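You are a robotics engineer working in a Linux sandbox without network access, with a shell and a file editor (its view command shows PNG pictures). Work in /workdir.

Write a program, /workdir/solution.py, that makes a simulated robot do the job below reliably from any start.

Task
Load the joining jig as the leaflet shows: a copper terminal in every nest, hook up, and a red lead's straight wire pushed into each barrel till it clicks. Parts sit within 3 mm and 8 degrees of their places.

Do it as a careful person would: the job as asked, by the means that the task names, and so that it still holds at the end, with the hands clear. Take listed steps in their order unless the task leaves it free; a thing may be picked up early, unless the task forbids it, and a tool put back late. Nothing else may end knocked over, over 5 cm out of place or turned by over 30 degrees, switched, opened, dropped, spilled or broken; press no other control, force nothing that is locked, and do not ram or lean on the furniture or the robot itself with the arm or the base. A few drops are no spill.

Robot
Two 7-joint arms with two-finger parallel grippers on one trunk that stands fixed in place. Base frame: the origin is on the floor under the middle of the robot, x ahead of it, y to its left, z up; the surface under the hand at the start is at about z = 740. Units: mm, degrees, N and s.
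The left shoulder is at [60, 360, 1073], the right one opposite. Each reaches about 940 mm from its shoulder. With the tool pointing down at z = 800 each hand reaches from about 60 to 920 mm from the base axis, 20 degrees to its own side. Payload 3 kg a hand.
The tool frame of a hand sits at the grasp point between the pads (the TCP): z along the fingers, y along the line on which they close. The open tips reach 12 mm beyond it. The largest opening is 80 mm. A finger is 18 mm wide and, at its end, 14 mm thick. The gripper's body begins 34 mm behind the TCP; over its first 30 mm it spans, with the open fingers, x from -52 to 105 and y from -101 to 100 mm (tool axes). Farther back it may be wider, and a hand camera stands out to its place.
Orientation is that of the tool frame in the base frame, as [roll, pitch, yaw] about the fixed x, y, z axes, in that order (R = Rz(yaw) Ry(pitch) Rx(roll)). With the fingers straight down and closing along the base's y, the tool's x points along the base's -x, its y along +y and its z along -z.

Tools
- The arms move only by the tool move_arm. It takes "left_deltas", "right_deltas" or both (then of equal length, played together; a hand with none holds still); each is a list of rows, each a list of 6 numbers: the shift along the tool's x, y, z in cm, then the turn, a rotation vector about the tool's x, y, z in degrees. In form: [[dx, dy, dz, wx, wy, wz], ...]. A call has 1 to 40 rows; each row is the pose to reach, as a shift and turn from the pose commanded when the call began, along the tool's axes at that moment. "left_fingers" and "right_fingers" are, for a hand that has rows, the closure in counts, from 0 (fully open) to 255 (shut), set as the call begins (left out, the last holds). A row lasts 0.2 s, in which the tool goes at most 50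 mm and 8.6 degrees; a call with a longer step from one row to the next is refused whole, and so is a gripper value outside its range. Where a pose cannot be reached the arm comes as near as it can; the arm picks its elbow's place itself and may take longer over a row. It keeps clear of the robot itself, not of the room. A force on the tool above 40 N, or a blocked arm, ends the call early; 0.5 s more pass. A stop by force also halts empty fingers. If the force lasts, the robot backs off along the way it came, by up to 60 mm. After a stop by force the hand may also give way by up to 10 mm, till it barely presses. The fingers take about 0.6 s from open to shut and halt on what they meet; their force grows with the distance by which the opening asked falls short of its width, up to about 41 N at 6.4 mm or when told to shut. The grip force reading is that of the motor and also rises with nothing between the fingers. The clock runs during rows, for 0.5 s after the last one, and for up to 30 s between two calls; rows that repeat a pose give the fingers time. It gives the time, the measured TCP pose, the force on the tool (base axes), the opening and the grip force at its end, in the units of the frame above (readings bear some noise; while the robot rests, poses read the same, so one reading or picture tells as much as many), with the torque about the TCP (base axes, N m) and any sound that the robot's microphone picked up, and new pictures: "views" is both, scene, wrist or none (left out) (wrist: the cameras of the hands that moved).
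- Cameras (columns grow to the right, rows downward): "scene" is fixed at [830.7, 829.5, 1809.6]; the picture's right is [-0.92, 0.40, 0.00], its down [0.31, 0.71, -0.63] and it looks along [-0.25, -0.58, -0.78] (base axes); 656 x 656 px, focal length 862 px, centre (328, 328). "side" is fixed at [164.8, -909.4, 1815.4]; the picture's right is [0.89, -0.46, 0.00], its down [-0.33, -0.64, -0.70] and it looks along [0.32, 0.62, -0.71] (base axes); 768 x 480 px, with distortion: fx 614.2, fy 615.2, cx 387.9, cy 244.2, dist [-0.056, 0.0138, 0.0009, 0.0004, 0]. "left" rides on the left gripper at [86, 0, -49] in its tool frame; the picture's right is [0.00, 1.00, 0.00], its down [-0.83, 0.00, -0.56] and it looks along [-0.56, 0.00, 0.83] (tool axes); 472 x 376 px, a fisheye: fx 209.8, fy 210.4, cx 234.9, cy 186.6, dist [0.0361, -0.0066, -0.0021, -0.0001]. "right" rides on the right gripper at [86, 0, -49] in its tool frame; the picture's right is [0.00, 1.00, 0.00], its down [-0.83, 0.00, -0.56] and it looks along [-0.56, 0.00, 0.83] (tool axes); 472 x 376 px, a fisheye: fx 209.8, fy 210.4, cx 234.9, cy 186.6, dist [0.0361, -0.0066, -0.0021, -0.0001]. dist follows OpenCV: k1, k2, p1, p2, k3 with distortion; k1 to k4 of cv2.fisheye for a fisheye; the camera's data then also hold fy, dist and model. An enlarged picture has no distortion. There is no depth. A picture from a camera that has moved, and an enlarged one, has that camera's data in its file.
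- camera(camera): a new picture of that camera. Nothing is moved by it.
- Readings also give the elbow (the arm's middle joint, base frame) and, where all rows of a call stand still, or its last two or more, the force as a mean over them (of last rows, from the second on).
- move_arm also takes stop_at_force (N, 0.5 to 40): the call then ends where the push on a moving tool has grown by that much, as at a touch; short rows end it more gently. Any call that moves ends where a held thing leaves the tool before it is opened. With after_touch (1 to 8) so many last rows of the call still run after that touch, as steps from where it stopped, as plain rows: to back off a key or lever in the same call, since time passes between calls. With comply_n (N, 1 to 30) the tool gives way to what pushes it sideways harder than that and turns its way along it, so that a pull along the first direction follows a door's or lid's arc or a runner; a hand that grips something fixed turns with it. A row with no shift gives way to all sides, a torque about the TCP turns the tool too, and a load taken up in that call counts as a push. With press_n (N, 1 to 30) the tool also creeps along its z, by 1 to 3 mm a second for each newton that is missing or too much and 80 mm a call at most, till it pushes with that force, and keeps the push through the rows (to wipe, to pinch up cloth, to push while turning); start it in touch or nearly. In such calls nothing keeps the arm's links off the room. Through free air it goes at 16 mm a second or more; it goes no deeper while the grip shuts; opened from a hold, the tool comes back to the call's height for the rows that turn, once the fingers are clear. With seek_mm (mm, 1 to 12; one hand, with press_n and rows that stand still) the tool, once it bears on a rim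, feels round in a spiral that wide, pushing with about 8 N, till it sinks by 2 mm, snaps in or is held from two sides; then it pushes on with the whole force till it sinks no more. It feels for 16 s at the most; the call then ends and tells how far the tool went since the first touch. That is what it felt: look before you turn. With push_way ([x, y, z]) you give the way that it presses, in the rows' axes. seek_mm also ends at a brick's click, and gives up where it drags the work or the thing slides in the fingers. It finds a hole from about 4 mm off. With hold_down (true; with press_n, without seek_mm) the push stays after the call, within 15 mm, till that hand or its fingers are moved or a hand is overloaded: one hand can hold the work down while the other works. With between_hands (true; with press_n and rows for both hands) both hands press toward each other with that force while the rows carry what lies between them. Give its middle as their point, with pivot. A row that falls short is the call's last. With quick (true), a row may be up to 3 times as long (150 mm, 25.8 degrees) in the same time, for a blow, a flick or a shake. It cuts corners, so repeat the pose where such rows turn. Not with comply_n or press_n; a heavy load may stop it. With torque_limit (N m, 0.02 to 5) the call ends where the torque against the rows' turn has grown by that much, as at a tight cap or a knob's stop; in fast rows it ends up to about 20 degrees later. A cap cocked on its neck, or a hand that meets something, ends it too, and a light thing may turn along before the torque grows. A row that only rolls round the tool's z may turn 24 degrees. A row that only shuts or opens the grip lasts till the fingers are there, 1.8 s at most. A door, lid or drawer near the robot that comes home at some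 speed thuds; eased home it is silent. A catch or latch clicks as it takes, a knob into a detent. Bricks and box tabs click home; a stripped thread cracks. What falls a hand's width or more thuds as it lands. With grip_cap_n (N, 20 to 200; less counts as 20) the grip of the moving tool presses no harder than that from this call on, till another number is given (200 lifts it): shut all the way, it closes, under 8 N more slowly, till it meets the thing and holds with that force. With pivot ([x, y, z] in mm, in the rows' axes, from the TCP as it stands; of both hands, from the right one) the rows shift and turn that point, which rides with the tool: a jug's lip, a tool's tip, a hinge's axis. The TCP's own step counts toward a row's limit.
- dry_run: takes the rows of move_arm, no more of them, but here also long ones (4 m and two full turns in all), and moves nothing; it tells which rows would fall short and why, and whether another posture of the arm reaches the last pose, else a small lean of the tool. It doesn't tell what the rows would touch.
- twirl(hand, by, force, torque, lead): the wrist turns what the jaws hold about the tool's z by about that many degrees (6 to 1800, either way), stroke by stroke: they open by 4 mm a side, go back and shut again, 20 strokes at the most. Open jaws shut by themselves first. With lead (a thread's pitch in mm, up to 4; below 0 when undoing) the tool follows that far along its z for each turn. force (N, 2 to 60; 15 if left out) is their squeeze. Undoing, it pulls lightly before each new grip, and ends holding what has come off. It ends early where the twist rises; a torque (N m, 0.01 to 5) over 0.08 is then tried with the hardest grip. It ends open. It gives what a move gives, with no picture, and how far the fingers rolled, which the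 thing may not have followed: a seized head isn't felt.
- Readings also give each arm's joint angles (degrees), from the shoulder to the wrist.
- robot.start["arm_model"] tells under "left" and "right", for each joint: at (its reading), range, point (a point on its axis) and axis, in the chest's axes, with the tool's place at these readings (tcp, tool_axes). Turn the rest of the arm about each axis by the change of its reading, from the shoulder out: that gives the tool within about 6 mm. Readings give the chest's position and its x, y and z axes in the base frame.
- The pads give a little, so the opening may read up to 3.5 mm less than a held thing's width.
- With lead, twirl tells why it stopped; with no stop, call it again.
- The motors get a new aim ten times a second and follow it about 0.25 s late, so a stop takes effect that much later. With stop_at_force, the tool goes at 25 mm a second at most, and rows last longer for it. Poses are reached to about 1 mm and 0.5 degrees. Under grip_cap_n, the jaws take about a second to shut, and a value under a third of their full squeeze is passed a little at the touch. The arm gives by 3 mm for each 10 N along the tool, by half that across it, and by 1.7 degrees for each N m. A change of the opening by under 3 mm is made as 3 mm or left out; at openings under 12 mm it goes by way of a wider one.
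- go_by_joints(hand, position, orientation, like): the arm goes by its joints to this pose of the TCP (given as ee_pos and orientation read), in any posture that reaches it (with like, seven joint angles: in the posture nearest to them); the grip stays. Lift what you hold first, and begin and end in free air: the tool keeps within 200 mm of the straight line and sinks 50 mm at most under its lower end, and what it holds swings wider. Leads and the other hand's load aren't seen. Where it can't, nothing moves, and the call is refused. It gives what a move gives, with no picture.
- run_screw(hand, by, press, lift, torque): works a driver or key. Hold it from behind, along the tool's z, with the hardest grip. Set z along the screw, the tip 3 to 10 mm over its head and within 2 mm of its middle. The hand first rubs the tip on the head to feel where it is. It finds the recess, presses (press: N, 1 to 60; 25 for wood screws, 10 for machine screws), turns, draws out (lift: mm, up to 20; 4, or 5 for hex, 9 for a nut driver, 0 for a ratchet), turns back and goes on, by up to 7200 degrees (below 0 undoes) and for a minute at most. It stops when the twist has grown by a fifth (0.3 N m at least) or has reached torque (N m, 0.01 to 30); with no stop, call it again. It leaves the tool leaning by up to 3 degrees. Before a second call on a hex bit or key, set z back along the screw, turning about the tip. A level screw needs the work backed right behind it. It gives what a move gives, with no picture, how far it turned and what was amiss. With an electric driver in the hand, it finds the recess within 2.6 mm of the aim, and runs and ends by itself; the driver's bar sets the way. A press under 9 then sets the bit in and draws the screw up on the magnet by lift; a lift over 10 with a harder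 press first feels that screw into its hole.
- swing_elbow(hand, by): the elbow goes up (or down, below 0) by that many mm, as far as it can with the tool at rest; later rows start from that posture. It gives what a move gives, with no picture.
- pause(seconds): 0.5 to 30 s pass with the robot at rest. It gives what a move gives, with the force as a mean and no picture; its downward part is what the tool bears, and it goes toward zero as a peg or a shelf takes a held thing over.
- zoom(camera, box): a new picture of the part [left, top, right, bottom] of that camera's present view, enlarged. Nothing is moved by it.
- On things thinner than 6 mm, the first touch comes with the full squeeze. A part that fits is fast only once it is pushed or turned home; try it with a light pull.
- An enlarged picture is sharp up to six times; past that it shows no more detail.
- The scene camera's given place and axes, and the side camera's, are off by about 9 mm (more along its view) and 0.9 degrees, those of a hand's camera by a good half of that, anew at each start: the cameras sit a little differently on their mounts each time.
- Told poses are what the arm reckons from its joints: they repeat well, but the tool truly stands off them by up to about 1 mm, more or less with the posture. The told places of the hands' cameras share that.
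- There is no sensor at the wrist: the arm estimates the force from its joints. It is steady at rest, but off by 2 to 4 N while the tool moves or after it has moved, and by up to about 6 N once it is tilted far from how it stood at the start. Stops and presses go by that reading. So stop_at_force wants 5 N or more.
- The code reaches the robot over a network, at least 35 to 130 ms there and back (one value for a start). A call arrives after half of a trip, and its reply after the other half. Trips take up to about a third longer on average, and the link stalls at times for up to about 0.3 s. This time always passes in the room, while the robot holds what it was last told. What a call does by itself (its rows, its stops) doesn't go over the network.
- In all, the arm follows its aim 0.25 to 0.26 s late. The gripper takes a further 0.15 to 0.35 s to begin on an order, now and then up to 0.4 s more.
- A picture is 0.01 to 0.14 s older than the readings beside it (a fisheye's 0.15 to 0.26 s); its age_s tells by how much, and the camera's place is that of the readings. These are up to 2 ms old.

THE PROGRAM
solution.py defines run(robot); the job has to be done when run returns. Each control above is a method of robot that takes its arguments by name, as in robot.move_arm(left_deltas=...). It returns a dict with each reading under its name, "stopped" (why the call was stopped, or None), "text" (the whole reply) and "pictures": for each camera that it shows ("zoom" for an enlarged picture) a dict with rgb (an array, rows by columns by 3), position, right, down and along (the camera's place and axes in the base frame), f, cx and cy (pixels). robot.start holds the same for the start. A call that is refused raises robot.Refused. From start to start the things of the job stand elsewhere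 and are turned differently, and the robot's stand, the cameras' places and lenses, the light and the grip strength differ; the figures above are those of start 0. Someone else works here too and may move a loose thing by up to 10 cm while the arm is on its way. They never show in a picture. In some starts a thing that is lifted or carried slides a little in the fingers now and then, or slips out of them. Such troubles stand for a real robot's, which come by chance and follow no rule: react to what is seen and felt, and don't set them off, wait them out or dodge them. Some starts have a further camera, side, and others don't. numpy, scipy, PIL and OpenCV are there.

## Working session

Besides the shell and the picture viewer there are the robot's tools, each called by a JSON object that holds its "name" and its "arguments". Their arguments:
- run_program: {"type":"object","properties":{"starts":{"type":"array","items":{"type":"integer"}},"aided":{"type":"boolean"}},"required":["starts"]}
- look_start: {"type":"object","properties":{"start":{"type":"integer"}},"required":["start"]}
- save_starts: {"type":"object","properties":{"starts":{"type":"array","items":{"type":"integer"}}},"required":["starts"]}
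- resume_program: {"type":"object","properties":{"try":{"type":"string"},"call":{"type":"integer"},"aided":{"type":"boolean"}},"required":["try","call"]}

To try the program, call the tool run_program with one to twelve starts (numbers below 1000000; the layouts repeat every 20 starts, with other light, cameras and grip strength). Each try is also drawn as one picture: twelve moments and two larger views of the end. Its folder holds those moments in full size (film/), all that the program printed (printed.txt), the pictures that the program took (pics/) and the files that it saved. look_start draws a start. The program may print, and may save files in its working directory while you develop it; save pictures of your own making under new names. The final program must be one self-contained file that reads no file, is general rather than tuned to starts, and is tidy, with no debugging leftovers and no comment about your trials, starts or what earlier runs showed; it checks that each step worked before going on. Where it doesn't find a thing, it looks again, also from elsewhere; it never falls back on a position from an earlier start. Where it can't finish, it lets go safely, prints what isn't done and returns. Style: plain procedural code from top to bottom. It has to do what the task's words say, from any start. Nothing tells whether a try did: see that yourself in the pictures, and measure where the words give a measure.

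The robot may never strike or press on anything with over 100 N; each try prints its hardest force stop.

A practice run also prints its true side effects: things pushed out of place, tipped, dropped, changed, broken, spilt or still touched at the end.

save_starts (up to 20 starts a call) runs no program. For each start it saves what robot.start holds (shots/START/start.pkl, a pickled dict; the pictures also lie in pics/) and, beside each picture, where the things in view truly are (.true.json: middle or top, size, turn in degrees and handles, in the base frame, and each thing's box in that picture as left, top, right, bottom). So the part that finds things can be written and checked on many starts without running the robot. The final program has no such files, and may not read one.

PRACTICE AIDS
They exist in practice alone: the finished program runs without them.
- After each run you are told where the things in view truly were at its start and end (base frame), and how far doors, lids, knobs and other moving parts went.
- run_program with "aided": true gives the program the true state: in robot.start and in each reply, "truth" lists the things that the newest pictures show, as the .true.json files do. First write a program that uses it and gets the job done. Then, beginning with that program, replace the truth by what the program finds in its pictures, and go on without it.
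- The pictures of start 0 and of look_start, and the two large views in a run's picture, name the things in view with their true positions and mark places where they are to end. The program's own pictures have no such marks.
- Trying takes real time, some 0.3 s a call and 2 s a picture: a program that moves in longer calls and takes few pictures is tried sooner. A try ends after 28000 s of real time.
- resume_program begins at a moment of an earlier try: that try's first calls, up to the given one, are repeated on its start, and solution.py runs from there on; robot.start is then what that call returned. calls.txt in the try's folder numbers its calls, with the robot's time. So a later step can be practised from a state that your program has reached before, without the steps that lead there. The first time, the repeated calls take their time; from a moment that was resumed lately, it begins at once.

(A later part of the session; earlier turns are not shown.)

```bash
cd /workdir && cat src/40_setup.py && cat src/50_parts.py
```

```text
# ---------------------------------------------------------------- finding the jig and the easel

PLAN_STEP = 2.0


def plan_view(view, height):
    """The picture laid flat on a level plane: 1 where it is not the table's green, -1 where it is, 0 if unseen."""
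    x, y = np.meshgrid(*(corner + np.arange(0, size, PLAN_STEP) for corner, size in zip(MAP_CORNER, MAP_SIZE)),
                       indexing='ij')
    pixels, depths = project(view, np.stack([x, y, np.full(x.shape, height)], axis=-1))
    seen = ~hand_mask(view)
    green = np.median(view.cool[seen & (view.cool > 0.18)])
    foreign = np.clip((0.68 * green - view.cool) / (0.15 * green), -1, 1) * seen
    return cv2.remap(foreign.astype(np.float32), pixels.astype(np.float32), None, cv2.INTER_LINEAR) * (depths > 50)


def find_patch(plan, inner, outer, height, yaws=np.arange(-30, 30.1, 1.5)):
    """The pose at which a rectangle is not green and the rest of a larger one is, and a score up to 1."""
    x, y = np.meshgrid(*2 * [np.arange(-130, 131) * PLAN_STEP], indexing='ij')
    best = (-1.0, None)
    for yaw in yaws:
        ahead, aside = (row[0] * x + row[1] * y for row in pose(yaw=-yaw)[:2])
        inside, around = ((ahead > near) & (ahead < far) & (abs(aside) < half) for near, far, half in (inner, outer))
        around &= ~inside
        kernel = (inside / inside.sum() - around / around.sum()) / 2
        score = cv2.filter2D(plan, -1, kernel.astype(np.float32), borderType=cv2.BORDER_CONSTANT)
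        cell = np.unravel_index(score.argmax(), score.shape)
        if score[cell] > best[0]:
            best = (score[cell], pose(*(MAP_CORNER + PLAN_STEP * np.array(cell)), height, yaw))
    return best


def find_plate(S, view, **options):
    depth, half = PLATE_HALF
    return find_patch(plan_view(view, S.table + PLATE_THICKNESS), (-depth, depth, half), (-depth - 20, depth + 20, half + 20),
                      S.table + PLATE_THICKNESS, **options)


def find_jig(S, view):
    """The fit of the jig in a picture of the whole table, or None."""
    score, jig = find_plate(S, view)
    found = fit_jig(S, view, jig, (0, 0, 0), (10, 10, 8, 3, 0.05, 0.5),
                    (PLATE_BY_COLOUR, (10, 7, 5, 3)), (JIG_BY_COLOUR, (3, 3, 2, 2)))
    dev_log('find_jig', round(score, 2), numbers(found.pose).round(1), round(found.support, 2))  #DEV
    return found if score > 0.55 and found.support > 0.3 else None


def find_easel(S, view):
    """The pose of the middle of the leaflet's lower edge, or None."""
    plan = plan_view(view, S.table)
    plan[:int((S.jig[0, 3] + PLATE_HALF[0] + 25 - MAP_CORNER[0]) / PLAN_STEP)] = 0
    score, easel = find_patch(plan, (0, 16, EASEL_HALF_WIDTH), (-14, 16, EASEL_HALF_WIDTH + 45), S.table)
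    dev_log('find_easel', round(score, 2), numbers(easel).round(1))  #DEV
    return easel if score > 0.6 else None


# ---------------------------------------------------------------- calibrating a hand's camera on the jig

def solve_mount(S, hand, sightings, touch):
    """Find how the camera truly sits on the hand, and where the jig is as this arm reckons."""
    jitter = np.diag(np.square([0.3, 0.3, 0.4, 0.08, 0.1, 0.1]))
    whiteners = [inv(np.linalg.cholesky(covariance + jitter)) for _, _, _, covariance in sightings]

    def misfit(values):
        mount, jig = pose(*values[:6]), pose(*values[6:])
        errors = [values[:6] / (6, 6, 6, 0.6, 0.6, 0.6), values[10:] / 0.06,
                  [(values[8] - TABLE_HEIGHT - PLATE_THICKNESS) / 4]]
        for (camera, spot, seen, _), whitener in zip(sightings, whiteners):
            errors.append(whitener @ numbers(inv(camera @ mount @ seen @ spot) @ jig @ spot))
        if touch is not None:
            errors.append([apply(inv(jig), touch)[2] / 0.1])
        return np.concatenate(errors)

    values = least_squares(misfit, np.r_[numbers(S.mount[hand]), numbers(S.jig)]).x
    S.mount[hand], S.jig = pose(*values[:6]), pose(*values[6:])
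    S.table = S.jig[2, 3] - PLATE_THICKNESS
    dev_log('mount', hand, values.round(2), 'misfit', np.abs(misfit(values)[9:]).max().round(1)); DEV.misfit = misfit(values)  #DEV


def touch_plate(S, hand, spot):
    """Set the shut fingertips lightly on the jig's plate and give the point that they touch."""
    top = levelled(S.jig @ pose(*spot, TIP))
    travel(S, hand, raised(top, 25), opening=1)
    move(S, hand, [raised(top, 8)], step=8, stop_at_force=10)
    idle = force(S, hand)[2]
    for height in np.arange(6, -9, -2.0):
        move(S, hand, [raised(top, height)])
        if told(S, hand)[2, 3] - S.aim[hand][2, 3] > 1 and force(S, hand)[2] - idle > 2.5:
            point = apply(told(S, hand), (0, 0, -TIP))
            move(S, hand, [raised(top, 25)])
            return point
    move(S, hand, [raised(top, 25)])
    raise Trouble("the jig's plate was not felt where it was seen")


def overview(S, hand, wanted):
    """Look over the whole table, from further places if need be, till wanted(view) finds something."""
    for x, y, yaw in ((450, 30, 0), (400, 160, -12), (400, -100, 12), (520, 60, 0)):
        travel(S, hand, pose(x, y * SIDE[hand], S.table + 360, yaw * SIDE[hand], -12), opening=80)
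        view = look_wide(S, hand)
        found = wanted(S, view)
        if found is not None:
            return view, found
    return None, None


def calibrate(S, hand):
    """Sight the jig from afar and from several sides nearby, and feel its height."""
    far_view, found = overview(S, hand, find_jig)
    if found is None:
        raise Trouble('the jig was not found')
    S.jig = found.pose
    sightings = [(far_view.told, pose(), inv(far_view.eye) @ found.pose, np.diag(np.square([2, 1, 2, 0.3, 3, 1])))]
    solve_mount(S, hand, sightings, None)
    S.heights = fixed_heights(S)
    side = SIDE[hand]
    for y, yaw, distance, pitch in ((150, 0, 210, 0), (150, -75, 170, 0), (150, 60, 170, 0), (120, 0, 200, -20),
                                    (150, 0, 135, 0)):
        spot = (0, y * side, 0)
        goal = viewpoint(S, hand, apply(S.jig, spot), yaw * side, distance, pitch)
        if spare_reach(S, hand, goal) < 5:
            continue
        travel(S, hand, goal)
        view = look_at(S, hand, apply(S.jig, spot), 0.5 * distance)
        jig = S.jig if len(sightings) > 3 else find_plate(S, view, yaws=[numbers(S.jig)[3]])[1]
        found = fit_jig(S, view, jig, spot, (8, 8, 8, 1.5, 1.5, 1.5), (PLATE_BY_COLOUR, (6, 4, 3, 2)),
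                        (JIG_BY_COLOUR, (2.5, 1.5, 1)), (JIG_BY_EDGES, (0.6, 0.5, 0.4)))
        dev_log('sight', (numbers(inv(S.jig @ pose(*spot)) @ found.pose @ pose(*spot))).round(2), round(found.support, 2))  #DEV
        if found.support > 0.5:
            sightings.append((view.told, pose(*spot), inv(view.eye) @ found.pose, found.covariance))
            solve_mount(S, hand, sightings, None)
    if len(sightings) < 4:
        raise Trouble(f"the {hand} hand's camera could not be calibrated on the jig")
    solve_mount(S, hand, sightings, touch_plate(S, hand, (-33, 187 * side)))
    S.jig_for[hand] = S.jig
    if S.easel is None:
        far_view.eye = far_view.told @ S.mount[hand]
        S.easel = find_easel(S, far_view)
    if S.easel is None:
        S.easel = overview(S, hand, find_easel)[1]
    S.heights = fixed_heights(S)


def begin(robot):
    """What the program knows and keeps track of."""
    S = SimpleNamespace(robot=robot, reply=robot.start, aim={}, lens={}, bracket={}, mount={}, shoulder={},
                        table=TABLE_HEIGHT, jig=None, jig_for={}, easel=None, working=None, held=None, clicked=False,
                        loose=[], unknown=[], lost=0, last_seen=None, loaded={kind.name: set() for kind in KINDS})
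    for hand in HANDS:
        S.aim[hand] = told(S, hand)
        S.lens[hand] = robot.start['pictures'][hand]
        S.bracket[hand] = inv(S.aim[hand]) @ camera_pose(S.lens[hand])
        S.mount[hand] = pose()
        S.shoulder[hand] = np.add(robot.start['chest position'], robot.start['arm_model'][hand]['point'][0])
    S.heights = fixed_heights(S)
    return S


# ---------------------------------------------------------------- finding the parts

def over_jig(S, points, margin=0.0):
    local = apply(inv(S.jig), points)
    return bool(np.any((abs(local[..., 0]) < PLATE_HALF[0] + margin) & (abs(local[..., 1]) < PLATE_HALF[1] + margin)))


def on_jig(S, kind, T):
    return over_jig(S, corners(kind, T)) and T[2, 3] > S.table + 9


def obstructions(S, view, without=None):
    """The mask of all that may hide a part, or be taken for one."""
    others = [(part.kind, part.pose) for part in S.loose if part is not without]
    mask = hand_mask(view) | parts_mask(view, held_parts(S, view) + seated_parts(S) + others, 1.5)
    if S.easel is not None:
        mask |= silhouette(view, EASEL, S.easel)
    return mask


def guesses(view, kind, hidden, spot, floor):
    """For each way of lying, the two poses near the spot whose silhouettes best match the part's colour."""
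    pixel = project(view, spot)[0]
    shrink = 1.5 / pixels_per_mm(view, spot)
    small = SimpleNamespace(eye=view.eye, f=view.f * shrink, size=(90, 90), centre=(view.centre - pixel) * shrink + 45)
    evidence = (2 * view.warm.astype(np.float32) - 1) * ~hidden
    patch = cv2.warpAffine(evidence, np.c_[shrink * np.eye(2), 75 - shrink * pixel], (150, 150))
    found = []
    for pitch, roll in kind.rests:
        lying = resting(kind, pose(*spot, 0, pitch, roll), floor)
        matches = []
        for yaw in range(0, 180 if kind.wires else 360, 9):
            T = pose(*lying[:3, 3], yaw, pitch, roll)
            scores = cv2.matchTemplate(patch, silhouette(small, kind.body, T).astype(np.float32), cv2.TM_CCORR)
            _, score, _, offset = cv2.minMaxLoc(scores)
            T[:3, 3] = on_plane(view, project(view, T[:3, 3])[0] + (np.array(offset) - 30) / shrink, T[2, 3])
            matches.append((score, T))
        matches.sort(key=lambda match: -match[0])
        found.append(matches[0])
        found += [match for match in matches if difference(match[1], matches[0][1])[1] > 40][:1]
    top = max(score for score, _ in found)
    return [T for score, T in found if score > 0.7 * top > 0]


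def overlap(sights, kind, T):
    """How well the part's silhouette and its colour coincide, from 0 to 1."""
    both = either = 0
    for view, hidden in sights:
        shown = silhouette(view, kind.body, T)
        near = grown(shown, 4 * pixels_per_mm(view, T[:3, 3])) & ~hidden
        both += (shown & view.warm & near).sum()
        either += ((shown | view.warm) & near).sum()
    return both / max(either, 1)


def kind_by_colour(view, mask):
    """Whether the most strongly coloured pixels in the mask are copper or red; None if there are none."""
    mask = mask & view.warm
    if mask.sum() < 10:
        return None
    red, green, blue = view.rgb[mask & (view.cool <= np.median(view.cool[mask]))].mean(axis=0) + 1
    return TERMINAL if math.log(green / blue) > 0.335 * math.log(red / blue) else LEAD


def wire_evidence(sights, T):
    """How much speaks for a lead's wires being where this pose has them."""
    total = 0.0
    for view, hidden in sights:
        _, pixels, normals = outline(view, WIRE_GLINT, T, hidden)
        if len(pixels):
            scale = pixels_per_mm(view, T[:3, 3])
            inner, outer = (cv2.remap(view.dull, (pixels + side * scale * normals)[None].astype(np.float32), None,
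                                      cv2.INTER_LINEAR) for side in (-1.3, 1.3))
            total += (np.clip((outer - inner) / 0.2, -0.5, 1) - 0.3).sum() / scale
    return total


def with_wires(sights, T):
    """Of the poses that a sleeve's outline leaves open, the one that puts its wire and tail right."""
    sights = [(view, hidden | grown(silhouette(view, LEAD.body, T), 2)) for view, hidden in sights]
    options = [T @ pose(yaw=flip, roll=roll) for flip in (0, 180) for roll in range(-220, 41, 10)]
    return max(options, key=lambda option: wire_evidence(sights, option) + 2 * (abs(numbers(option)[5]) < 5))


def refine(S, sights, kind, T, layers=None):
    """Fit a part that lies on the table or, with more freedom, on the jig."""
    roll = 10 if kind.wires and layers is None else 0.5
    slack = (5, 5, 4, 15, 12, 25) if on_jig(S, kind, T) else (5, 5, 0.15, 15, 0.3, roll)
    return fit(sights, layers or layers_of(kind), T, levelled(T), slack, (3, 2, 1.5, 1, 0.7, 0.5))


def recognise(S, views, spot):
    """The part that the pictures show at the spot, or None."""
    sights = [(view, obstructions(S, view)) for view in views]
    floors = {S.table} | ({S.jig[2, 3] + 3} if over_jig(S, spot, 25) else set())
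    best = (0.55, None, None)
    for kind, floor, (view, hidden) in product(KINDS, floors, sights):
        middle = on_plane(views[0], project(views[0], spot)[0], floor + 6)
        if not over_jig(S, middle, -3 if floor == S.table else 8) == (floor > S.table):
            continue
        for guess in guesses(view, kind, hidden, middle, floor):
            T = refine(S, sights, kind, guess, layers_of(kind)[:1]).pose
            score = overlap(sights, kind, T) + 0.03 * (abs(numbers(T)[5]) < 20)
            score -= 0.2 * (kind_by_colour(view, silhouette(view, kind.body, T)) is not kind)
            if score > best[0]:
                best = (score, kind, T)
    score, kind, T = best
    if kind is None:
        return None
    found = refine(S, sights, kind, with_wires(sights, T) if kind.wires else T)
    dev_log('recognise', kind.name, numbers(found.pose).round(1), round(score, 2), round(found.support, 2))  #DEV
    return SimpleNamespace(kind=kind, pose=found.pose, tries=0)


def in_picture(view, points):
    pixels, depths = project(view, points)
    return depths.min() > 8 and ((pixels > 0) & (pixels < view.size[::-1])).all()


def is_gone(view, hidden, kind, T):
    """Whether the picture shows the place of a part, without the part."""
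    shown = silhouette(view, kind.body, T)
    visible = shown & ~hidden
    return (in_picture(view, apply(T, np.vstack(kind.body))) and visible.sum() > 0.7 * shown.sum()
            and (visible & grown(view.warm, 1)).sum() < 0.45 * visible.sum())


def strangers(S, view):
    """Forget the loose parts that are gone from the picture, and give the spots that show unlisted ones."""
    hidden = hand_mask(view) | parts_mask(view, held_parts(S, view), 3)
    if S.easel is not None:
        hidden |= grown(silhouette(view, EASEL, S.easel), 3)
    for part in [part for part in S.loose if is_gone(view, hidden, part.kind, part.pose)]:
        dev_log('gone', part.kind.name, numbers(part.pose).round(1))  #DEV
        forget(S, part)
    listed = parts_mask(view, seated_parts(S) + [(part.kind, part.pose) for part in S.loose], 3)
    count, labels, stats, middles = cv2.connectedComponentsWithStats((view.warm & ~hidden & ~listed).astype(np.uint8))
    spots = []
    for k in range(1, count):
        spot = on_plane(view, middles[k], S.table + 6)
        scale = pixels_per_mm(view, spot)
        if stats[k, 4] < 90 * scale ** 2 or stats[k, 2:4].max() > 130 * scale or norm(spot[:2]) > 1150:
            continue
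        ring = grown(labels == k, 12 * scale) & ~view.warm & ~hidden
        on_ground = over_jig(S, spot, 15) or (view.cool[ring] > 0.15).sum() > 0.6 * ring.sum()
        if on_ground and all(norm(spot - other) > 20 for other in S.unknown):
            spots.append(spot)
    return spots


def forget(S, part):
    S.loose = [other for other in S.loose if other is not part]
    S.last_seen = part.pose[:3, 3]


def viewpoints(S, hand, spot, yaws, distances):
    """For each yaw, a free pose within reach that shows the spot, if there is one."""
    heights, points = np.maximum(height_map(S), S.table + PART_HEIGHT), hand_points(80)
    for yaw in yaws:
        for distance, pitch in product(distances, (0, -15, -28)):
            T = viewpoint(S, hand, spot, yaw, distance, pitch)
            if spare_reach(S, hand, T) > 10 and clearance(heights, points, T) > 12:
                yield T
                break


def examine(S, hand, spot):
    """Look closely at a spot from two sides and list the part that lies there."""
    yaws = [yaw * SIDE[hand] for yaw in (-55, 15, -100, 55)]
    views = []
    for T in list(viewpoints(S, hand, spot, yaws, (190, 250, 330)))[:2]:
        travel(S, hand, T, opening=80)
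        views.append(look_at(S, hand, spot, 55))
        blobs = [other for other in strangers(S, views[0]) if norm(other - spot) < 35]
        spot = min(blobs, key=lambda other: norm(other - spot), default=spot)
        if not blobs:
            return
    part = recognise(S, views, spot) if views else None
    if part is None:
        dev_log('unknown', spot.round(1))  #DEV
        S.unknown.append(spot)
    else:
        S.loose.append(part)


def missing(S):
    """How many of the parts that the job needs are neither in the jig nor known to lie somewhere."""
    return sum(max(len(STATIONS) - len(S.loaded[kind.name]) - sum(part.kind is kind for part in S.loose), 0)
               for kind in KINDS)


def scan(S, hand, closely):
    """List the parts in the hand camera's wide view. Upright ones need no close look, unless it is asked for."""
    wide = look_wide(S, hand)
    doubtful = []
    for spot in strangers(S, wide):
        if any(norm(part.pose[:3, 3] - spot) < 12 for part in S.loose):
            continue
        part = None if closely else recognise(S, [look_at(S, hand, spot, 55)], spot)
        if part is not None and is_upright(S, part):
            S.loose.append(part)
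        else:
            doubtful.append(spot)
    for spot in doubtful:
        examine(S, hand, spot)
    for spot in strangers(S, wide):
        examine(S, hand, spot)


def is_upright(S, part, tolerance=20):
    return abs(numbers(part.pose)[5]) < tolerance and not on_jig(S, part.kind, part.pose)


def survey(S, closely):
    """Look over the table, beginning where a part was last seen, till no part is missing."""
    S.unknown = []
    places = [(570, -290), (780, -270), (570, 290), (780, 270), (570, 0), (780, 0),
              (570, 520), (800, 520), (570, -520), (800, -520), (930, 330), (930, -330)]
    if S.last_seen is not None:
        places = sorted(places + [tuple(S.last_seen[:2])], key=lambda place: math.dist(place, S.last_seen[:2]))
    for yaw, (x, y) in product((0, -50), places):
        if missing(S) <= S.lost:
            break
        for hand in sorted(HANDS, key=lambda hand: -y * SIDE[hand] - 100 * (hand == S.working)):
            spot = np.array([max(x, 470), y, S.table])
            T = next(viewpoints(S, hand, spot, [yaw * SIDE[hand]], (330, 400)), None)
            if T is not None:
                travel(S, hand, T, opening=80)
                scan(S, hand, closely)
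                break
    S.lost, S.last_seen = missing(S), None
    dev_log('surveyed', len(S.loose), 'loose, lost', S.lost)  #DEV
```

```bash
cd /workdir && cat src/60_plan.py && cat src/70_job.py
```

```text
# ---------------------------------------------------------------- planning grasps and moves

# A hold is the point of a part that comes between the pads, how far the fingertips reach past it,
# and how high their lowest corner stays above the part's underside.
SEATING_HOLD = {'terminal': ((10.1, 0, 4.5), 2.5, 6.3), 'lead': ((0, 0, 0), 2.5, 3.9)}
CROSS_HOLDS = {'terminal': [((10.1, 0, 2), 3, 2.3), ((-12, 0, 0), 2.3, 2.3)],
               'lead': [((0, 0, 0), 3, 2.3), ((-8, 0, 0), 3, 2.3)]}
END_HOLD = {'terminal': ((0, 0, 1), 3.5, 2.3), 'lead': ((3.8, 0, 0), 3.5, 2.3)}
LENGTH = {'terminal': 40.8, 'lead': 59.5}
ROLL_TOLERANCE = 5.5
HOVER = 30.0


def grasp_of(kind, hold, turn=0, pitch=0, roll=0, gap=6.0):
    """A way of taking a part: the hand turned from its heading, leaning, and open by a gap on each side."""
    endwise = abs(turn) == 90
    askew = 0 if endwise else abs(wrapped(2 * turn)) / 2
    span = LENGTH[kind.name] if endwise else 12.5 / math.cos(math.radians(askew)) + 18 * math.tan(math.radians(askew))
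    effort = 0.4 * askew + 0.15 * abs(pitch) + 0.6 * abs(roll) + (6 - gap) + 3 * (abs(turn) > 90) + 14 * endwise
    return SimpleNamespace(point=hold[0], depth=hold[1], low=hold[2], turn=turn, pitch=pitch, roll=roll,
                           endwise=endwise, opening=span + 2 * gap, effort=effort)


def seating_grasps(kind):
    return [grasp_of(kind, SEATING_HOLD[kind.name], 0, pitch, 0, gap) for pitch, gap in product((0, -10), (6, 3))]


def relay_grasps(kind):
    ways = list(product(CROSS_HOLDS[kind.name], (0, 180, 18, -18, 162, -162, 35, -35, 145, -145)))
    ways += product([END_HOLD[kind.name]], (90, -90))
    return [grasp_of(kind, hold, turn, pitch, roll, gap)
            for (hold, turn), pitch, roll, gap in product(ways, (0, -10, -17, -22, 12, 24, 36), (0, 7, -7), (6, 3))]


def grasp_pose(kind, T, grasp):
    """The pose of the hand for this grasp of a part that lies at T."""
    hand = pose(*apply(T, grasp.point), numbers(T)[3] + grasp.turn, grasp.pitch, grasp.roll)
    hand = hand @ pose(-4.5 * np.clip(grasp.pitch / 25, -1, 1), 0, TIP - grasp.depth)
    tips = apply(hand, block((-9, 9), (-grasp.opening / 2 - 14, grasp.opening / 2 + 14), [-TIP]))
    underside = apply(T, np.vstack(kind.body))[:, 2].min()
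    return raised(hand, max(underside + grasp.low - tips[:, 2].min(), 0))


def bites(kind, T, grasp, hand):
    """Whether the pads reach far enough past the hold to keep the part."""
    return apply(inv(hand) @ T, grasp.point)[2] > -TIP + 0.7


def in_hand(T, grasp, hand):
    """The part's pose in the hand once the pads have squared and centred it."""
    values = numbers(inv(hand) @ T @ pose(*grasp.point))
    values[1], values[3] = 0, 90 * round(values[3] / 90)
    return pose(*values) @ inv(pose(*grasp.point))


def is_free(S, hand, T, opening, heights, spare=3.0):
    return (min(spare_reach(S, hand, T), spare_reach(S, hand, raised(T, HOVER))) > spare
            and clearance(heights, hand_points(opening), T) > 0.4)


def take_pose(S, hand, part, grasp, heights):
    """Where the hand can take the part with this grasp, a little higher if the jig is in the way; or None."""
    lowest = grasp_pose(part.kind, part.pose, grasp)
    for lift in (0, 1, 2, 3, 4) if on_jig(S, part.kind, part.pose) else (0,):
        T = raised(lowest, lift)
        if bites(part.kind, part.pose, grasp, T) and is_free(S, hand, T, grasp.opening, heights):
            return T
    return None


def roll_of(kind, T):
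    """The roll that has to be undone; a lead's tail can only come round over the top."""
    return wrapped(numbers(T)[5], -90 if kind is LEAD else 0)


def is_ready(S, part):
    """Whether the part lies on the table as it has to lie in the jig."""
    return abs(roll_of(part.kind, part.pose)) < ROLL_TOLERANCE and not on_jig(S, part.kind, part.pose)


def can_seat(S, hand, kind, station, held, heights):
    T = seat(S.jig_for[hand], kind, station) @ inv(held)
    return is_free(S, hand, T, 21, heights) and is_free(S, hand, T @ pose(-19 * (kind is LEAD)), 13, heights)


def seating_hands(S, kind, station):
    """The hands that can put a part of this kind into the station."""
    heights, lying = height_map(S, fittings=False), pose()
    grips = [in_hand(lying, grasp, grasp_pose(kind, lying, grasp)) for grasp in seating_grasps(kind)]
    return [hand for hand in HANDS if any(can_seat(S, hand, kind, station, held, heights) for held in grips)]


def plan_seating(S, kind, station, hands):
    """The best way of taking a part straight to the station, or None."""
    options = []
    for part in [part for part in S.loose if part.kind is kind and is_ready(S, part)]:
        heights = height_map(S, part)
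        bare = height_map(S, part, fittings=False)
        for hand, grasp in product(hands, seating_grasps(kind)):
            T = take_pose(S, hand, part, grasp, heights)
            if T is not None and can_seat(S, hand, kind, station, in_hand(part.pose, grasp, T), bare):
                # Parts that only this hand can reach go first.
                cost = (grasp.effort + 8 * part.tries + 2 * (hand != S.working)
                        - 0.01 * norm(part.pose[:3, 3] - S.shoulder[OTHER[hand]]))
                options.append((cost, SimpleNamespace(hand=hand, part=part, grasp=grasp, station=station)))
    return min(options, key=lambda option: option[0])[1] if options else None


def levelling(kind, T, grasp):
    """The pitch and roll at which the hand sets a part down most nearly upright, and the roll that is left."""
    pitch, roll = numbers(T)[4], roll_of(kind, T)
    if grasp.endwise:
        sign = np.sign(grasp.turn)
        lean = np.clip(grasp.pitch + sign * roll, -21, 38)
        return lean, grasp.roll, roll - sign * (lean - grasp.pitch)
    sign = 1 if abs(grasp.turn) < 90 else -1
    tilt = np.clip(grasp.roll - sign * roll, -7, 7) if abs(roll) < 25 else grasp.roll
    return np.clip(grasp.pitch - sign * pitch, -22, 38), tilt, roll + sign * (tilt - grasp.roll)


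def find_spot(S, hand, kind, held, lean, tilt, opening, receivers, y, heights):
    """The pose of the hand that sets the held part down on the clear table before the jig, near y; or None."""
    spots = sorted(product((-125, -165, -205), range(-280, 281, 20)),
                   key=lambda spot: abs(spot[1] - y) - spot[0])
    next_grasp = seating_grasps(kind)[0]
    fingertips = block((-9, 9), (-opening / 2 - 14, opening / 2 + 14), [-TIP])
    for heading in (0, 30, -30, 60, -60, 100, -100):
        T = pose(0, 0, 0, 0, lean, tilt)
        T = pose(yaw=numbers(S.jig)[3] + heading - numbers(T @ held)[3]) @ T
        height = max(S.table + 0.3 - corners(kind, T @ held)[:, 2].min(), S.table + 1.8 - apply(T, fingertips)[:, 2].min())
        for spot in spots:
            place = apply(S.jig, (*spot, 0))
            goal = pose(*(place - (T @ held)[:3, 3])[:2], height) @ T
            lying = resting(kind, levelled(goal @ held), S.table)
            if (all(norm((other - place)[:2]) > 70 for other in [p.pose[:3, 3] for p in S.loose] + S.unknown)
                    and is_free(S, hand, goal, opening, heights, 15)
                    and any(is_free(S, other, grasp_pose(kind, lying, next_grasp), 25, heights, 15) for other in receivers)):
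                return goal
    return None


def plan_relay(S, parts, receivers, y):
    """The best way of bringing one of the parts to a clear spot, upright or more nearly so; or None."""
    options = []
    for part in parts:
        for grasp in relay_grasps(part.kind):
            lean, tilt, left = levelling(part.kind, part.pose, grasp)
            cost = grasp.effort + 8 * part.tries + (25 + 0.6 * abs(left)) * (abs(left) > 3) + 0.2 * abs(tilt)
            options += [(cost + 2 * (hand != S.working), hand, part, grasp, lean, tilt) for hand in HANDS]
    maps = {id(part): height_map(S, part) for part in parts}
    for _, hand, part, grasp, lean, tilt in sorted(options, key=lambda option: option[0]):
        T = take_pose(S, hand, part, grasp, maps[id(part)])
        if T is None:
            continue
        others = SimpleNamespace(**{**vars(S), 'loose': [other for other in S.loose if other is not part]})
        held = in_hand(part.pose, grasp, T)
        if find_spot(others, hand, part.kind, held, lean, tilt, grasp.opening, receivers, y, maps[id(part)]) is not None:
            return SimpleNamespace(hand=hand, part=part, grasp=grasp, station=None, lean=lean, tilt=tilt,
                                   receivers=receivers, y=y)
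    return None


def plan_step(S, kind, station):
    """What to do next for the station: clear the jig, seat a part, or bring one within reach."""
    strays = [part for part in S.loose if on_jig(S, part.kind, part.pose) and part.tries < 6]
    plan = strays and plan_relay(S, strays, HANDS, apply(inv(S.jig), strays[0].pose[:3, 3])[1])
    if plan:
        return plan
    hands = seating_hands(S, kind, station)
    parts = [part for part in S.loose if part.kind is kind]
    return hands and (plan_seating(S, kind, station, hands) or plan_relay(S, parts, hands, STATIONS[station]))


# ---------------------------------------------------------------- taking and setting down

RELEASE_OPENING = 21.0
LEAD_RUN = 18.0
ATTEMPTS = 16


def sweep(S, hand, view):
    """Examine whatever the picture shows that was not known. True if there was anything."""
    spots = [spot for spot in strangers(S, view) if in_picture(view, spot + block((-8, 8), (-8, 8), [0]))]
    for spot in spots:
        examine(S, hand, spot)
    return bool(spots)


def sight_part(S, hand, part, grasp):
    """From above the grasp, measure the part anew. False if things are not as they were."""
    view = look_at(S, hand, part.pose[:3, 3], 50)
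    if sweep(S, hand, view) or not any(other is part for other in S.loose):
        return False
    sights = [(view, obstructions(S, view, part))]
    found = refine(S, sights, part.kind, part.pose)
    match = overlap(sights, part.kind, found.pose)
    dev_log('sight_part', part.kind.name, found.shift.round(2), 'roll', numbers(found.pose)[5].round(1), round(found.support, 2), round(match, 2))  #DEV
    if found.support < 0.6 or match < 0.65:
        forget(S, part)
        return False
    part.pose = found.pose
    return True


def take(S, plan):
    """Pick the planned part up. False if the plan has to be made anew."""
    hand, part, grasp = plan.hand, plan.part, plan.grasp
    part.tries += 1
    goal = take_pose(S, hand, part, grasp, height_map(S, part))
    travel(S, hand, raised(goal, HOVER), opening=grasp.opening)
    if not sight_part(S, hand, part, grasp):
        return False
    goal = take_pose(S, hand, part, grasp, height_map(S, part))
    if goal is None or (plan.station is not None and not is_ready(S, part)):
        return False
    move(S, hand, [raised(goal, 17)])
    if not move(S, hand, [goal], step=6, stop_at_force=9) or told(S, hand)[2, 3] - goal[2, 3] > 1.5:
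        forget(S, part)
        raise Trouble(f'the fingers met something beside a {part.kind.name}')
    move(S, hand, [], opening=0)
    forget(S, part)
    expected = LENGTH[part.kind.name] if grasp.endwise else 12.0
    if abs(width(S, hand) - expected) > 4.5:
        raise Trouble(f'the fingers did not close on a {part.kind.name}')
    S.held = SimpleNamespace(kind=part.kind, pose=in_hand(part.pose, grasp, told(S, hand)), width=width(S, hand),
                             opening=grasp.opening, tries=part.tries)
    return True


def held_shift(S, view):
    """Measure the part in the fingers; gives how far it is from where it was thought to be, in mm and degrees."""
    kind, hand = S.held.kind, view.grip
    hidden = silhouette(view, hand_shape(view.opening), hand) | parts_mask(view, seated_parts(S), 1)
    found = fit([(view, hidden)], layers_of(kind), hand @ S.held.pose, hand @ pose(z=-TIP + 3),
                (3, 0.3, 0.6, 1, 5, 2), (3, 2, 1.5, 1, 0.7, 0.5))
    dev_log('held', kind.name, found.shift.round(2), round(found.support, 2))  #DEV
    if found.support < 0.4:
        return math.inf, math.inf
    shift = difference(found.pose, hand @ S.held.pose)
    S.held.pose = inv(hand) @ found.pose
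    return shift


def let_go(S, hand, opening):
    held, S.held = S.held, None
    S.last_seen = (told(S, hand) @ held.pose)[:3, 3]
    move(S, hand, [], opening=opening)
    move(S, hand, [raised(S.aim[hand], HOVER)], step=12)


def set_down(S, hand, lean, tilt, receivers, y):
    """Lay the held part on a clear spot of the table, and list it there."""
    kind, tries = S.held.kind, S.held.tries
    for _ in range(4):
        goal = find_spot(S, hand, kind, S.held.pose, lean, tilt, S.held.opening, receivers, y, height_map(S))
        if goal is None:
            break
        spot = (goal @ S.held.pose)[:3, 3]
        travel(S, hand, raised(goal, HOVER + 8))
        view = look_at(S, hand, spot + (0, 0, 15), 55)
        held_shift(S, view)
        blocked = [other for other in strangers(S, view) if norm(other - spot) < 55]
        S.unknown += blocked
        if blocked:
            continue
        goal = raised(goal, max(S.table + 0.3 - corners(kind, goal @ S.held.pose)[:, 2].min(), 0))
        move(S, hand, [raised(goal, 10)])
        move(S, hand, [goal], step=5, stop_at_force=7)
        lying = told(S, hand) @ S.held.pose
        let_go(S, hand, S.held.opening)
        part = SimpleNamespace(kind=kind, pose=resting(kind, pose(*numbers(lying)[:4]), S.table), tries=tries)
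        S.loose.append(part)
        if abs(numbers(lying)[5]) > 12:
            forget(S, part)
            examine(S, hand, lying[:3, 3])
        else:
            sight_part(S, hand, part, None)
        return
    raise Trouble(f'no clear spot was found for a {kind.name}')


# ---------------------------------------------------------------- loading a station

def arrive(S, hand, station, back):
    """Bring the held part over its station and measure both. Gives the hand's pose that seats it, and the jig's."""
    kind, jig = S.held.kind, S.jig_for[hand]
    hover = raised(seat(jig, kind, station) @ pose(-back) @ inv(S.held.pose), 17)
    before = pose(*(jig[:3, 0] * (-95 - apply(inv(jig), hover[:3, 3])[0]))) @ hover
    travel(S, hand, hover, via=[before])
    view = look_at(S, hand, apply(jig, (-5 - back / 2, STATIONS[station], 5)), 58)
    distance, angle = held_shift(S, view)
    if distance > 1.2 or angle > 3.5:
        raise Trouble(f'the {kind.name} has moved in the fingers')
    if any(abs(apply(inv(jig), spot)[1] - STATIONS[station]) < 45 and over_jig(S, spot) for spot in strangers(S, view)):
        raise Trouble(f'something lies in the way at station {station + 1}')
    jig = local_jig(S, view, station)
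    return seat(jig, kind, station) @ inv(S.held.pose), jig


def local_jig(S, view, station):
    """The jig's pose as the arm reckons it in its present posture."""
    found = fit_jig(S, view, S.jig_for[view.hand], (0, STATIONS[station], 0), (1, 1, 0.7, 0.3, 0.1, 0.1),
                    (JIG_BY_COLOUR, (2, 1.2)), (JIG_BY_EDGES, (0.7, 0.5, 0.4)))
    dev_log('local_jig', station, found.shift.round(2), round(found.support, 2))  #DEV
    if found.support < 0.45:
        raise Trouble(f'station {station + 1} could not be made out')
    return found.pose


def sits_right(S, view, jig, kind, station):
    """Whether the picture shows a part of this kind properly seated in the station."""
    place = seat(jig, kind, station)
    others = [(other, seat(jig, other, k)) for other in KINDS for k in S.loaded[other.name]
              if other is not kind or k != station]
    sights = [(view, hand_mask(view) | parts_mask(view, others, 0.5))]
    found = fit(sights, layers_of(kind), place, place, (3, 1.5, 0.5, 5, 4, 6), (2.5, 1.5, 1, 0.7, 0.5))
    match = overlap(sights, kind, found.pose)
    distance, angle = difference(found.pose, place)
    dev_log('sits', kind.name, station, found.shift.round(2), round(found.support, 2), round(match, 2))  #DEV
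    return found.support > 0.5 and match > 0.6 and distance < 1.5 and angle < (7.5 if kind is LEAD else 4)


def confirm(S, hand, kind, station):
    """Look at a part that has just been let go, and list it as loaded if it sits right."""
    S.loaded[kind.name].add(station)
    view = look_at(S, hand, seat(S.jig_for[hand], kind, station)[:3, 3], 55)
    if not sits_right(S, view, local_jig(S, view, station), kind, station):
        raise Trouble(f'the {kind.name} does not sit right in station {station + 1}')


def place_terminal(S, hand, station):
    goal, _ = arrive(S, hand, station, 0)
    move(S, hand, [raised(goal, 8)], step=10)
    if not move(S, hand, [raised(goal, 0.2)], step=3, stop_at_force=9) or told(S, hand)[2, 3] - goal[2, 3] > 1.3:
        raise Trouble(f'the terminal did not go down into nest {station + 1}')
    let_go(S, hand, RELEASE_OPENING)
    confirm(S, hand, TERMINAL, station)


def push_home(S, hand, home, way):
    """Push in small steps past the pose at which the lead is home, till it clicks. Ends with the push eased."""
    idle = force(S, hand) @ way
    for beyond in np.arange(1.5, 14, 1.5):
        if S.clicked:
            break
        move(S, hand, [pose(*(beyond * way)) @ home], step=1.5)
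        advance = (told(S, hand) - home)[:3, 3] @ way
        dev_log('push', beyond, round(advance, 2), round(idle - force(S, hand) @ way, 1), S.clicked)  #DEV
        if advance > 1.5 or idle - force(S, hand) @ way > 31:
            break
    ahead = (S.aim[hand] - told(S, hand))[:3, 3] @ way
    move(S, hand, [pose(*(-(ahead - 0.3) * way)) @ S.aim[hand]], step=3)


def insert_lead(S, hand, station):
    home, jig = arrive(S, hand, station, LEAD_RUN)
    way = jig[:3, 0]
    start = pose(*(-LEAD_RUN * way)) @ raised(home, 0.1)
    move(S, hand, [raised(start, 7)], step=10)
    if not move(S, hand, [start], step=3, stop_at_force=9) or told(S, hand)[2, 3] - start[2, 3] > 1.3:
        raise Trouble(f'the lead did not go down between the rails of station {station + 1}')
    S.clicked = False
    if move(S, hand, [pose(*(-3 * way)) @ raised(home, 0.1)], step=3, stop_at_force=14):
        push_home(S, hand, raised(home, 0.1), way)
    if not S.clicked:
        move(S, hand, [start], step=5, stop_at_force=25)
        raise Trouble(f'the lead did not click into barrel {station + 1}')
    let_go(S, hand, RELEASE_OPENING)
    confirm(S, hand, LEAD, station)


def inspect(S, stations):
    """Look at the stations from the side, and strike out the parts that do not sit right."""
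    for station in stations:
        kinds = [kind for kind in KINDS if station in S.loaded[kind.name]]
        for hand in sorted(HANDS, key=lambda hand: hand != S.working) if kinds else ():
            spot = apply(S.jig_for[hand], (0, STATIONS[station], 5))
            T = next(viewpoints(S, hand, spot, [-35 * SIDE[hand]], [185]), None)
            if T is not None:
                travel(S, hand, T, opening=80)
                view = look_at(S, hand, spot, 62)
                jig = local_jig(S, view, station)
                for kind in kinds:
                    if not sits_right(S, view, jig, kind, station):
                        S.loaded[kind.name].remove(station)
                        S.last_seen = spot
                break


def recover(S, station):
    """After a step that failed: empty the hand, and see again what is where."""
    hand = S.working
    if hand is not None:
        S.aim[hand] = told(S, hand)
        if S.held is None:
            move(S, hand, [], opening=max(width(S, hand) + 9, RELEASE_OPENING))
        if S.aim[hand][2, 3] < S.table + 70:
            move(S, hand, [raised(S.aim[hand], HOVER)], step=12)
    if S.held:
        set_down(S, hand, *np.round(numbers(S.aim[hand])[4:]), HANDS, STATIONS[station])
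    if S.last_seen is not None and over_jig(S, S.last_seen, 60):
        y = apply(inv(S.jig), S.last_seen)[1]
        inspect(S, [k for k, other in enumerate(STATIONS) if abs(other - y) < 70])


def load(S, kind, station):
    """Get one part into one station, by as many steps as it takes."""
    troubled = False
    for _ in range(ATTEMPTS):
        try:
            if troubled:
                recover(S, station)
            troubled = False
            if station in S.loaded[kind.name] or (kind is LEAD and station not in S.loaded[TERMINAL.name]):
                return
            if missing(S) > S.lost:
                survey(S, closely=True)
            plan = plan_step(S, kind, station)
            if not plan:
                return
            dev_log('PLAN', kind.name, station, plan.hand, numbers(plan.part.pose).round(0), 'direct' if plan.station is not None else 'relay', {k: v for k, v in vars(plan.grasp).items() if k in ('point', 'turn', 'pitch', 'roll', 'opening')})  #DEV
            if not take(S, plan):
                continue
            if plan.station is None:
                set_down(S, plan.hand, plan.lean, plan.tilt, plan.receivers, plan.y)
            elif kind is TERMINAL:
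                place_terminal(S, plan.hand, station)
            else:
                insert_lead(S, plan.hand, station)
        except Trouble as trouble:
            dev_log('TROUBLE', kind.name, station, trouble, loud=True)  #DEV
            troubled = True


def run(robot):
    S = begin(robot)
    try:
        park(S, 'right')
        for hand in HANDS:
            calibrate(S, hand)
        survey(S, closely=False)
        others = range(1, len(STATIONS))
        order = [(TERMINAL, 0), (LEAD, 0), *product([TERMINAL], others), *product([LEAD], others)]
        for _ in range(3):
            for kind, station in order:
                load(S, kind, station)
            inspect(S, reversed(range(len(STATIONS))))
            if all(station in S.loaded[kind.name] for kind, station in order):
                break
        park(S, S.working)
    except Trouble as trouble:
        print(f'Stopped: {trouble}.')
    for kind in KINDS:
        empty = [station + 1 for station in range(len(STATIONS)) if station not in S.loaded[kind.name]]
        print(f'Not done: no {kind.name} seated in stations {empty}.' if empty else f'Every {kind.name} is seated.')
```

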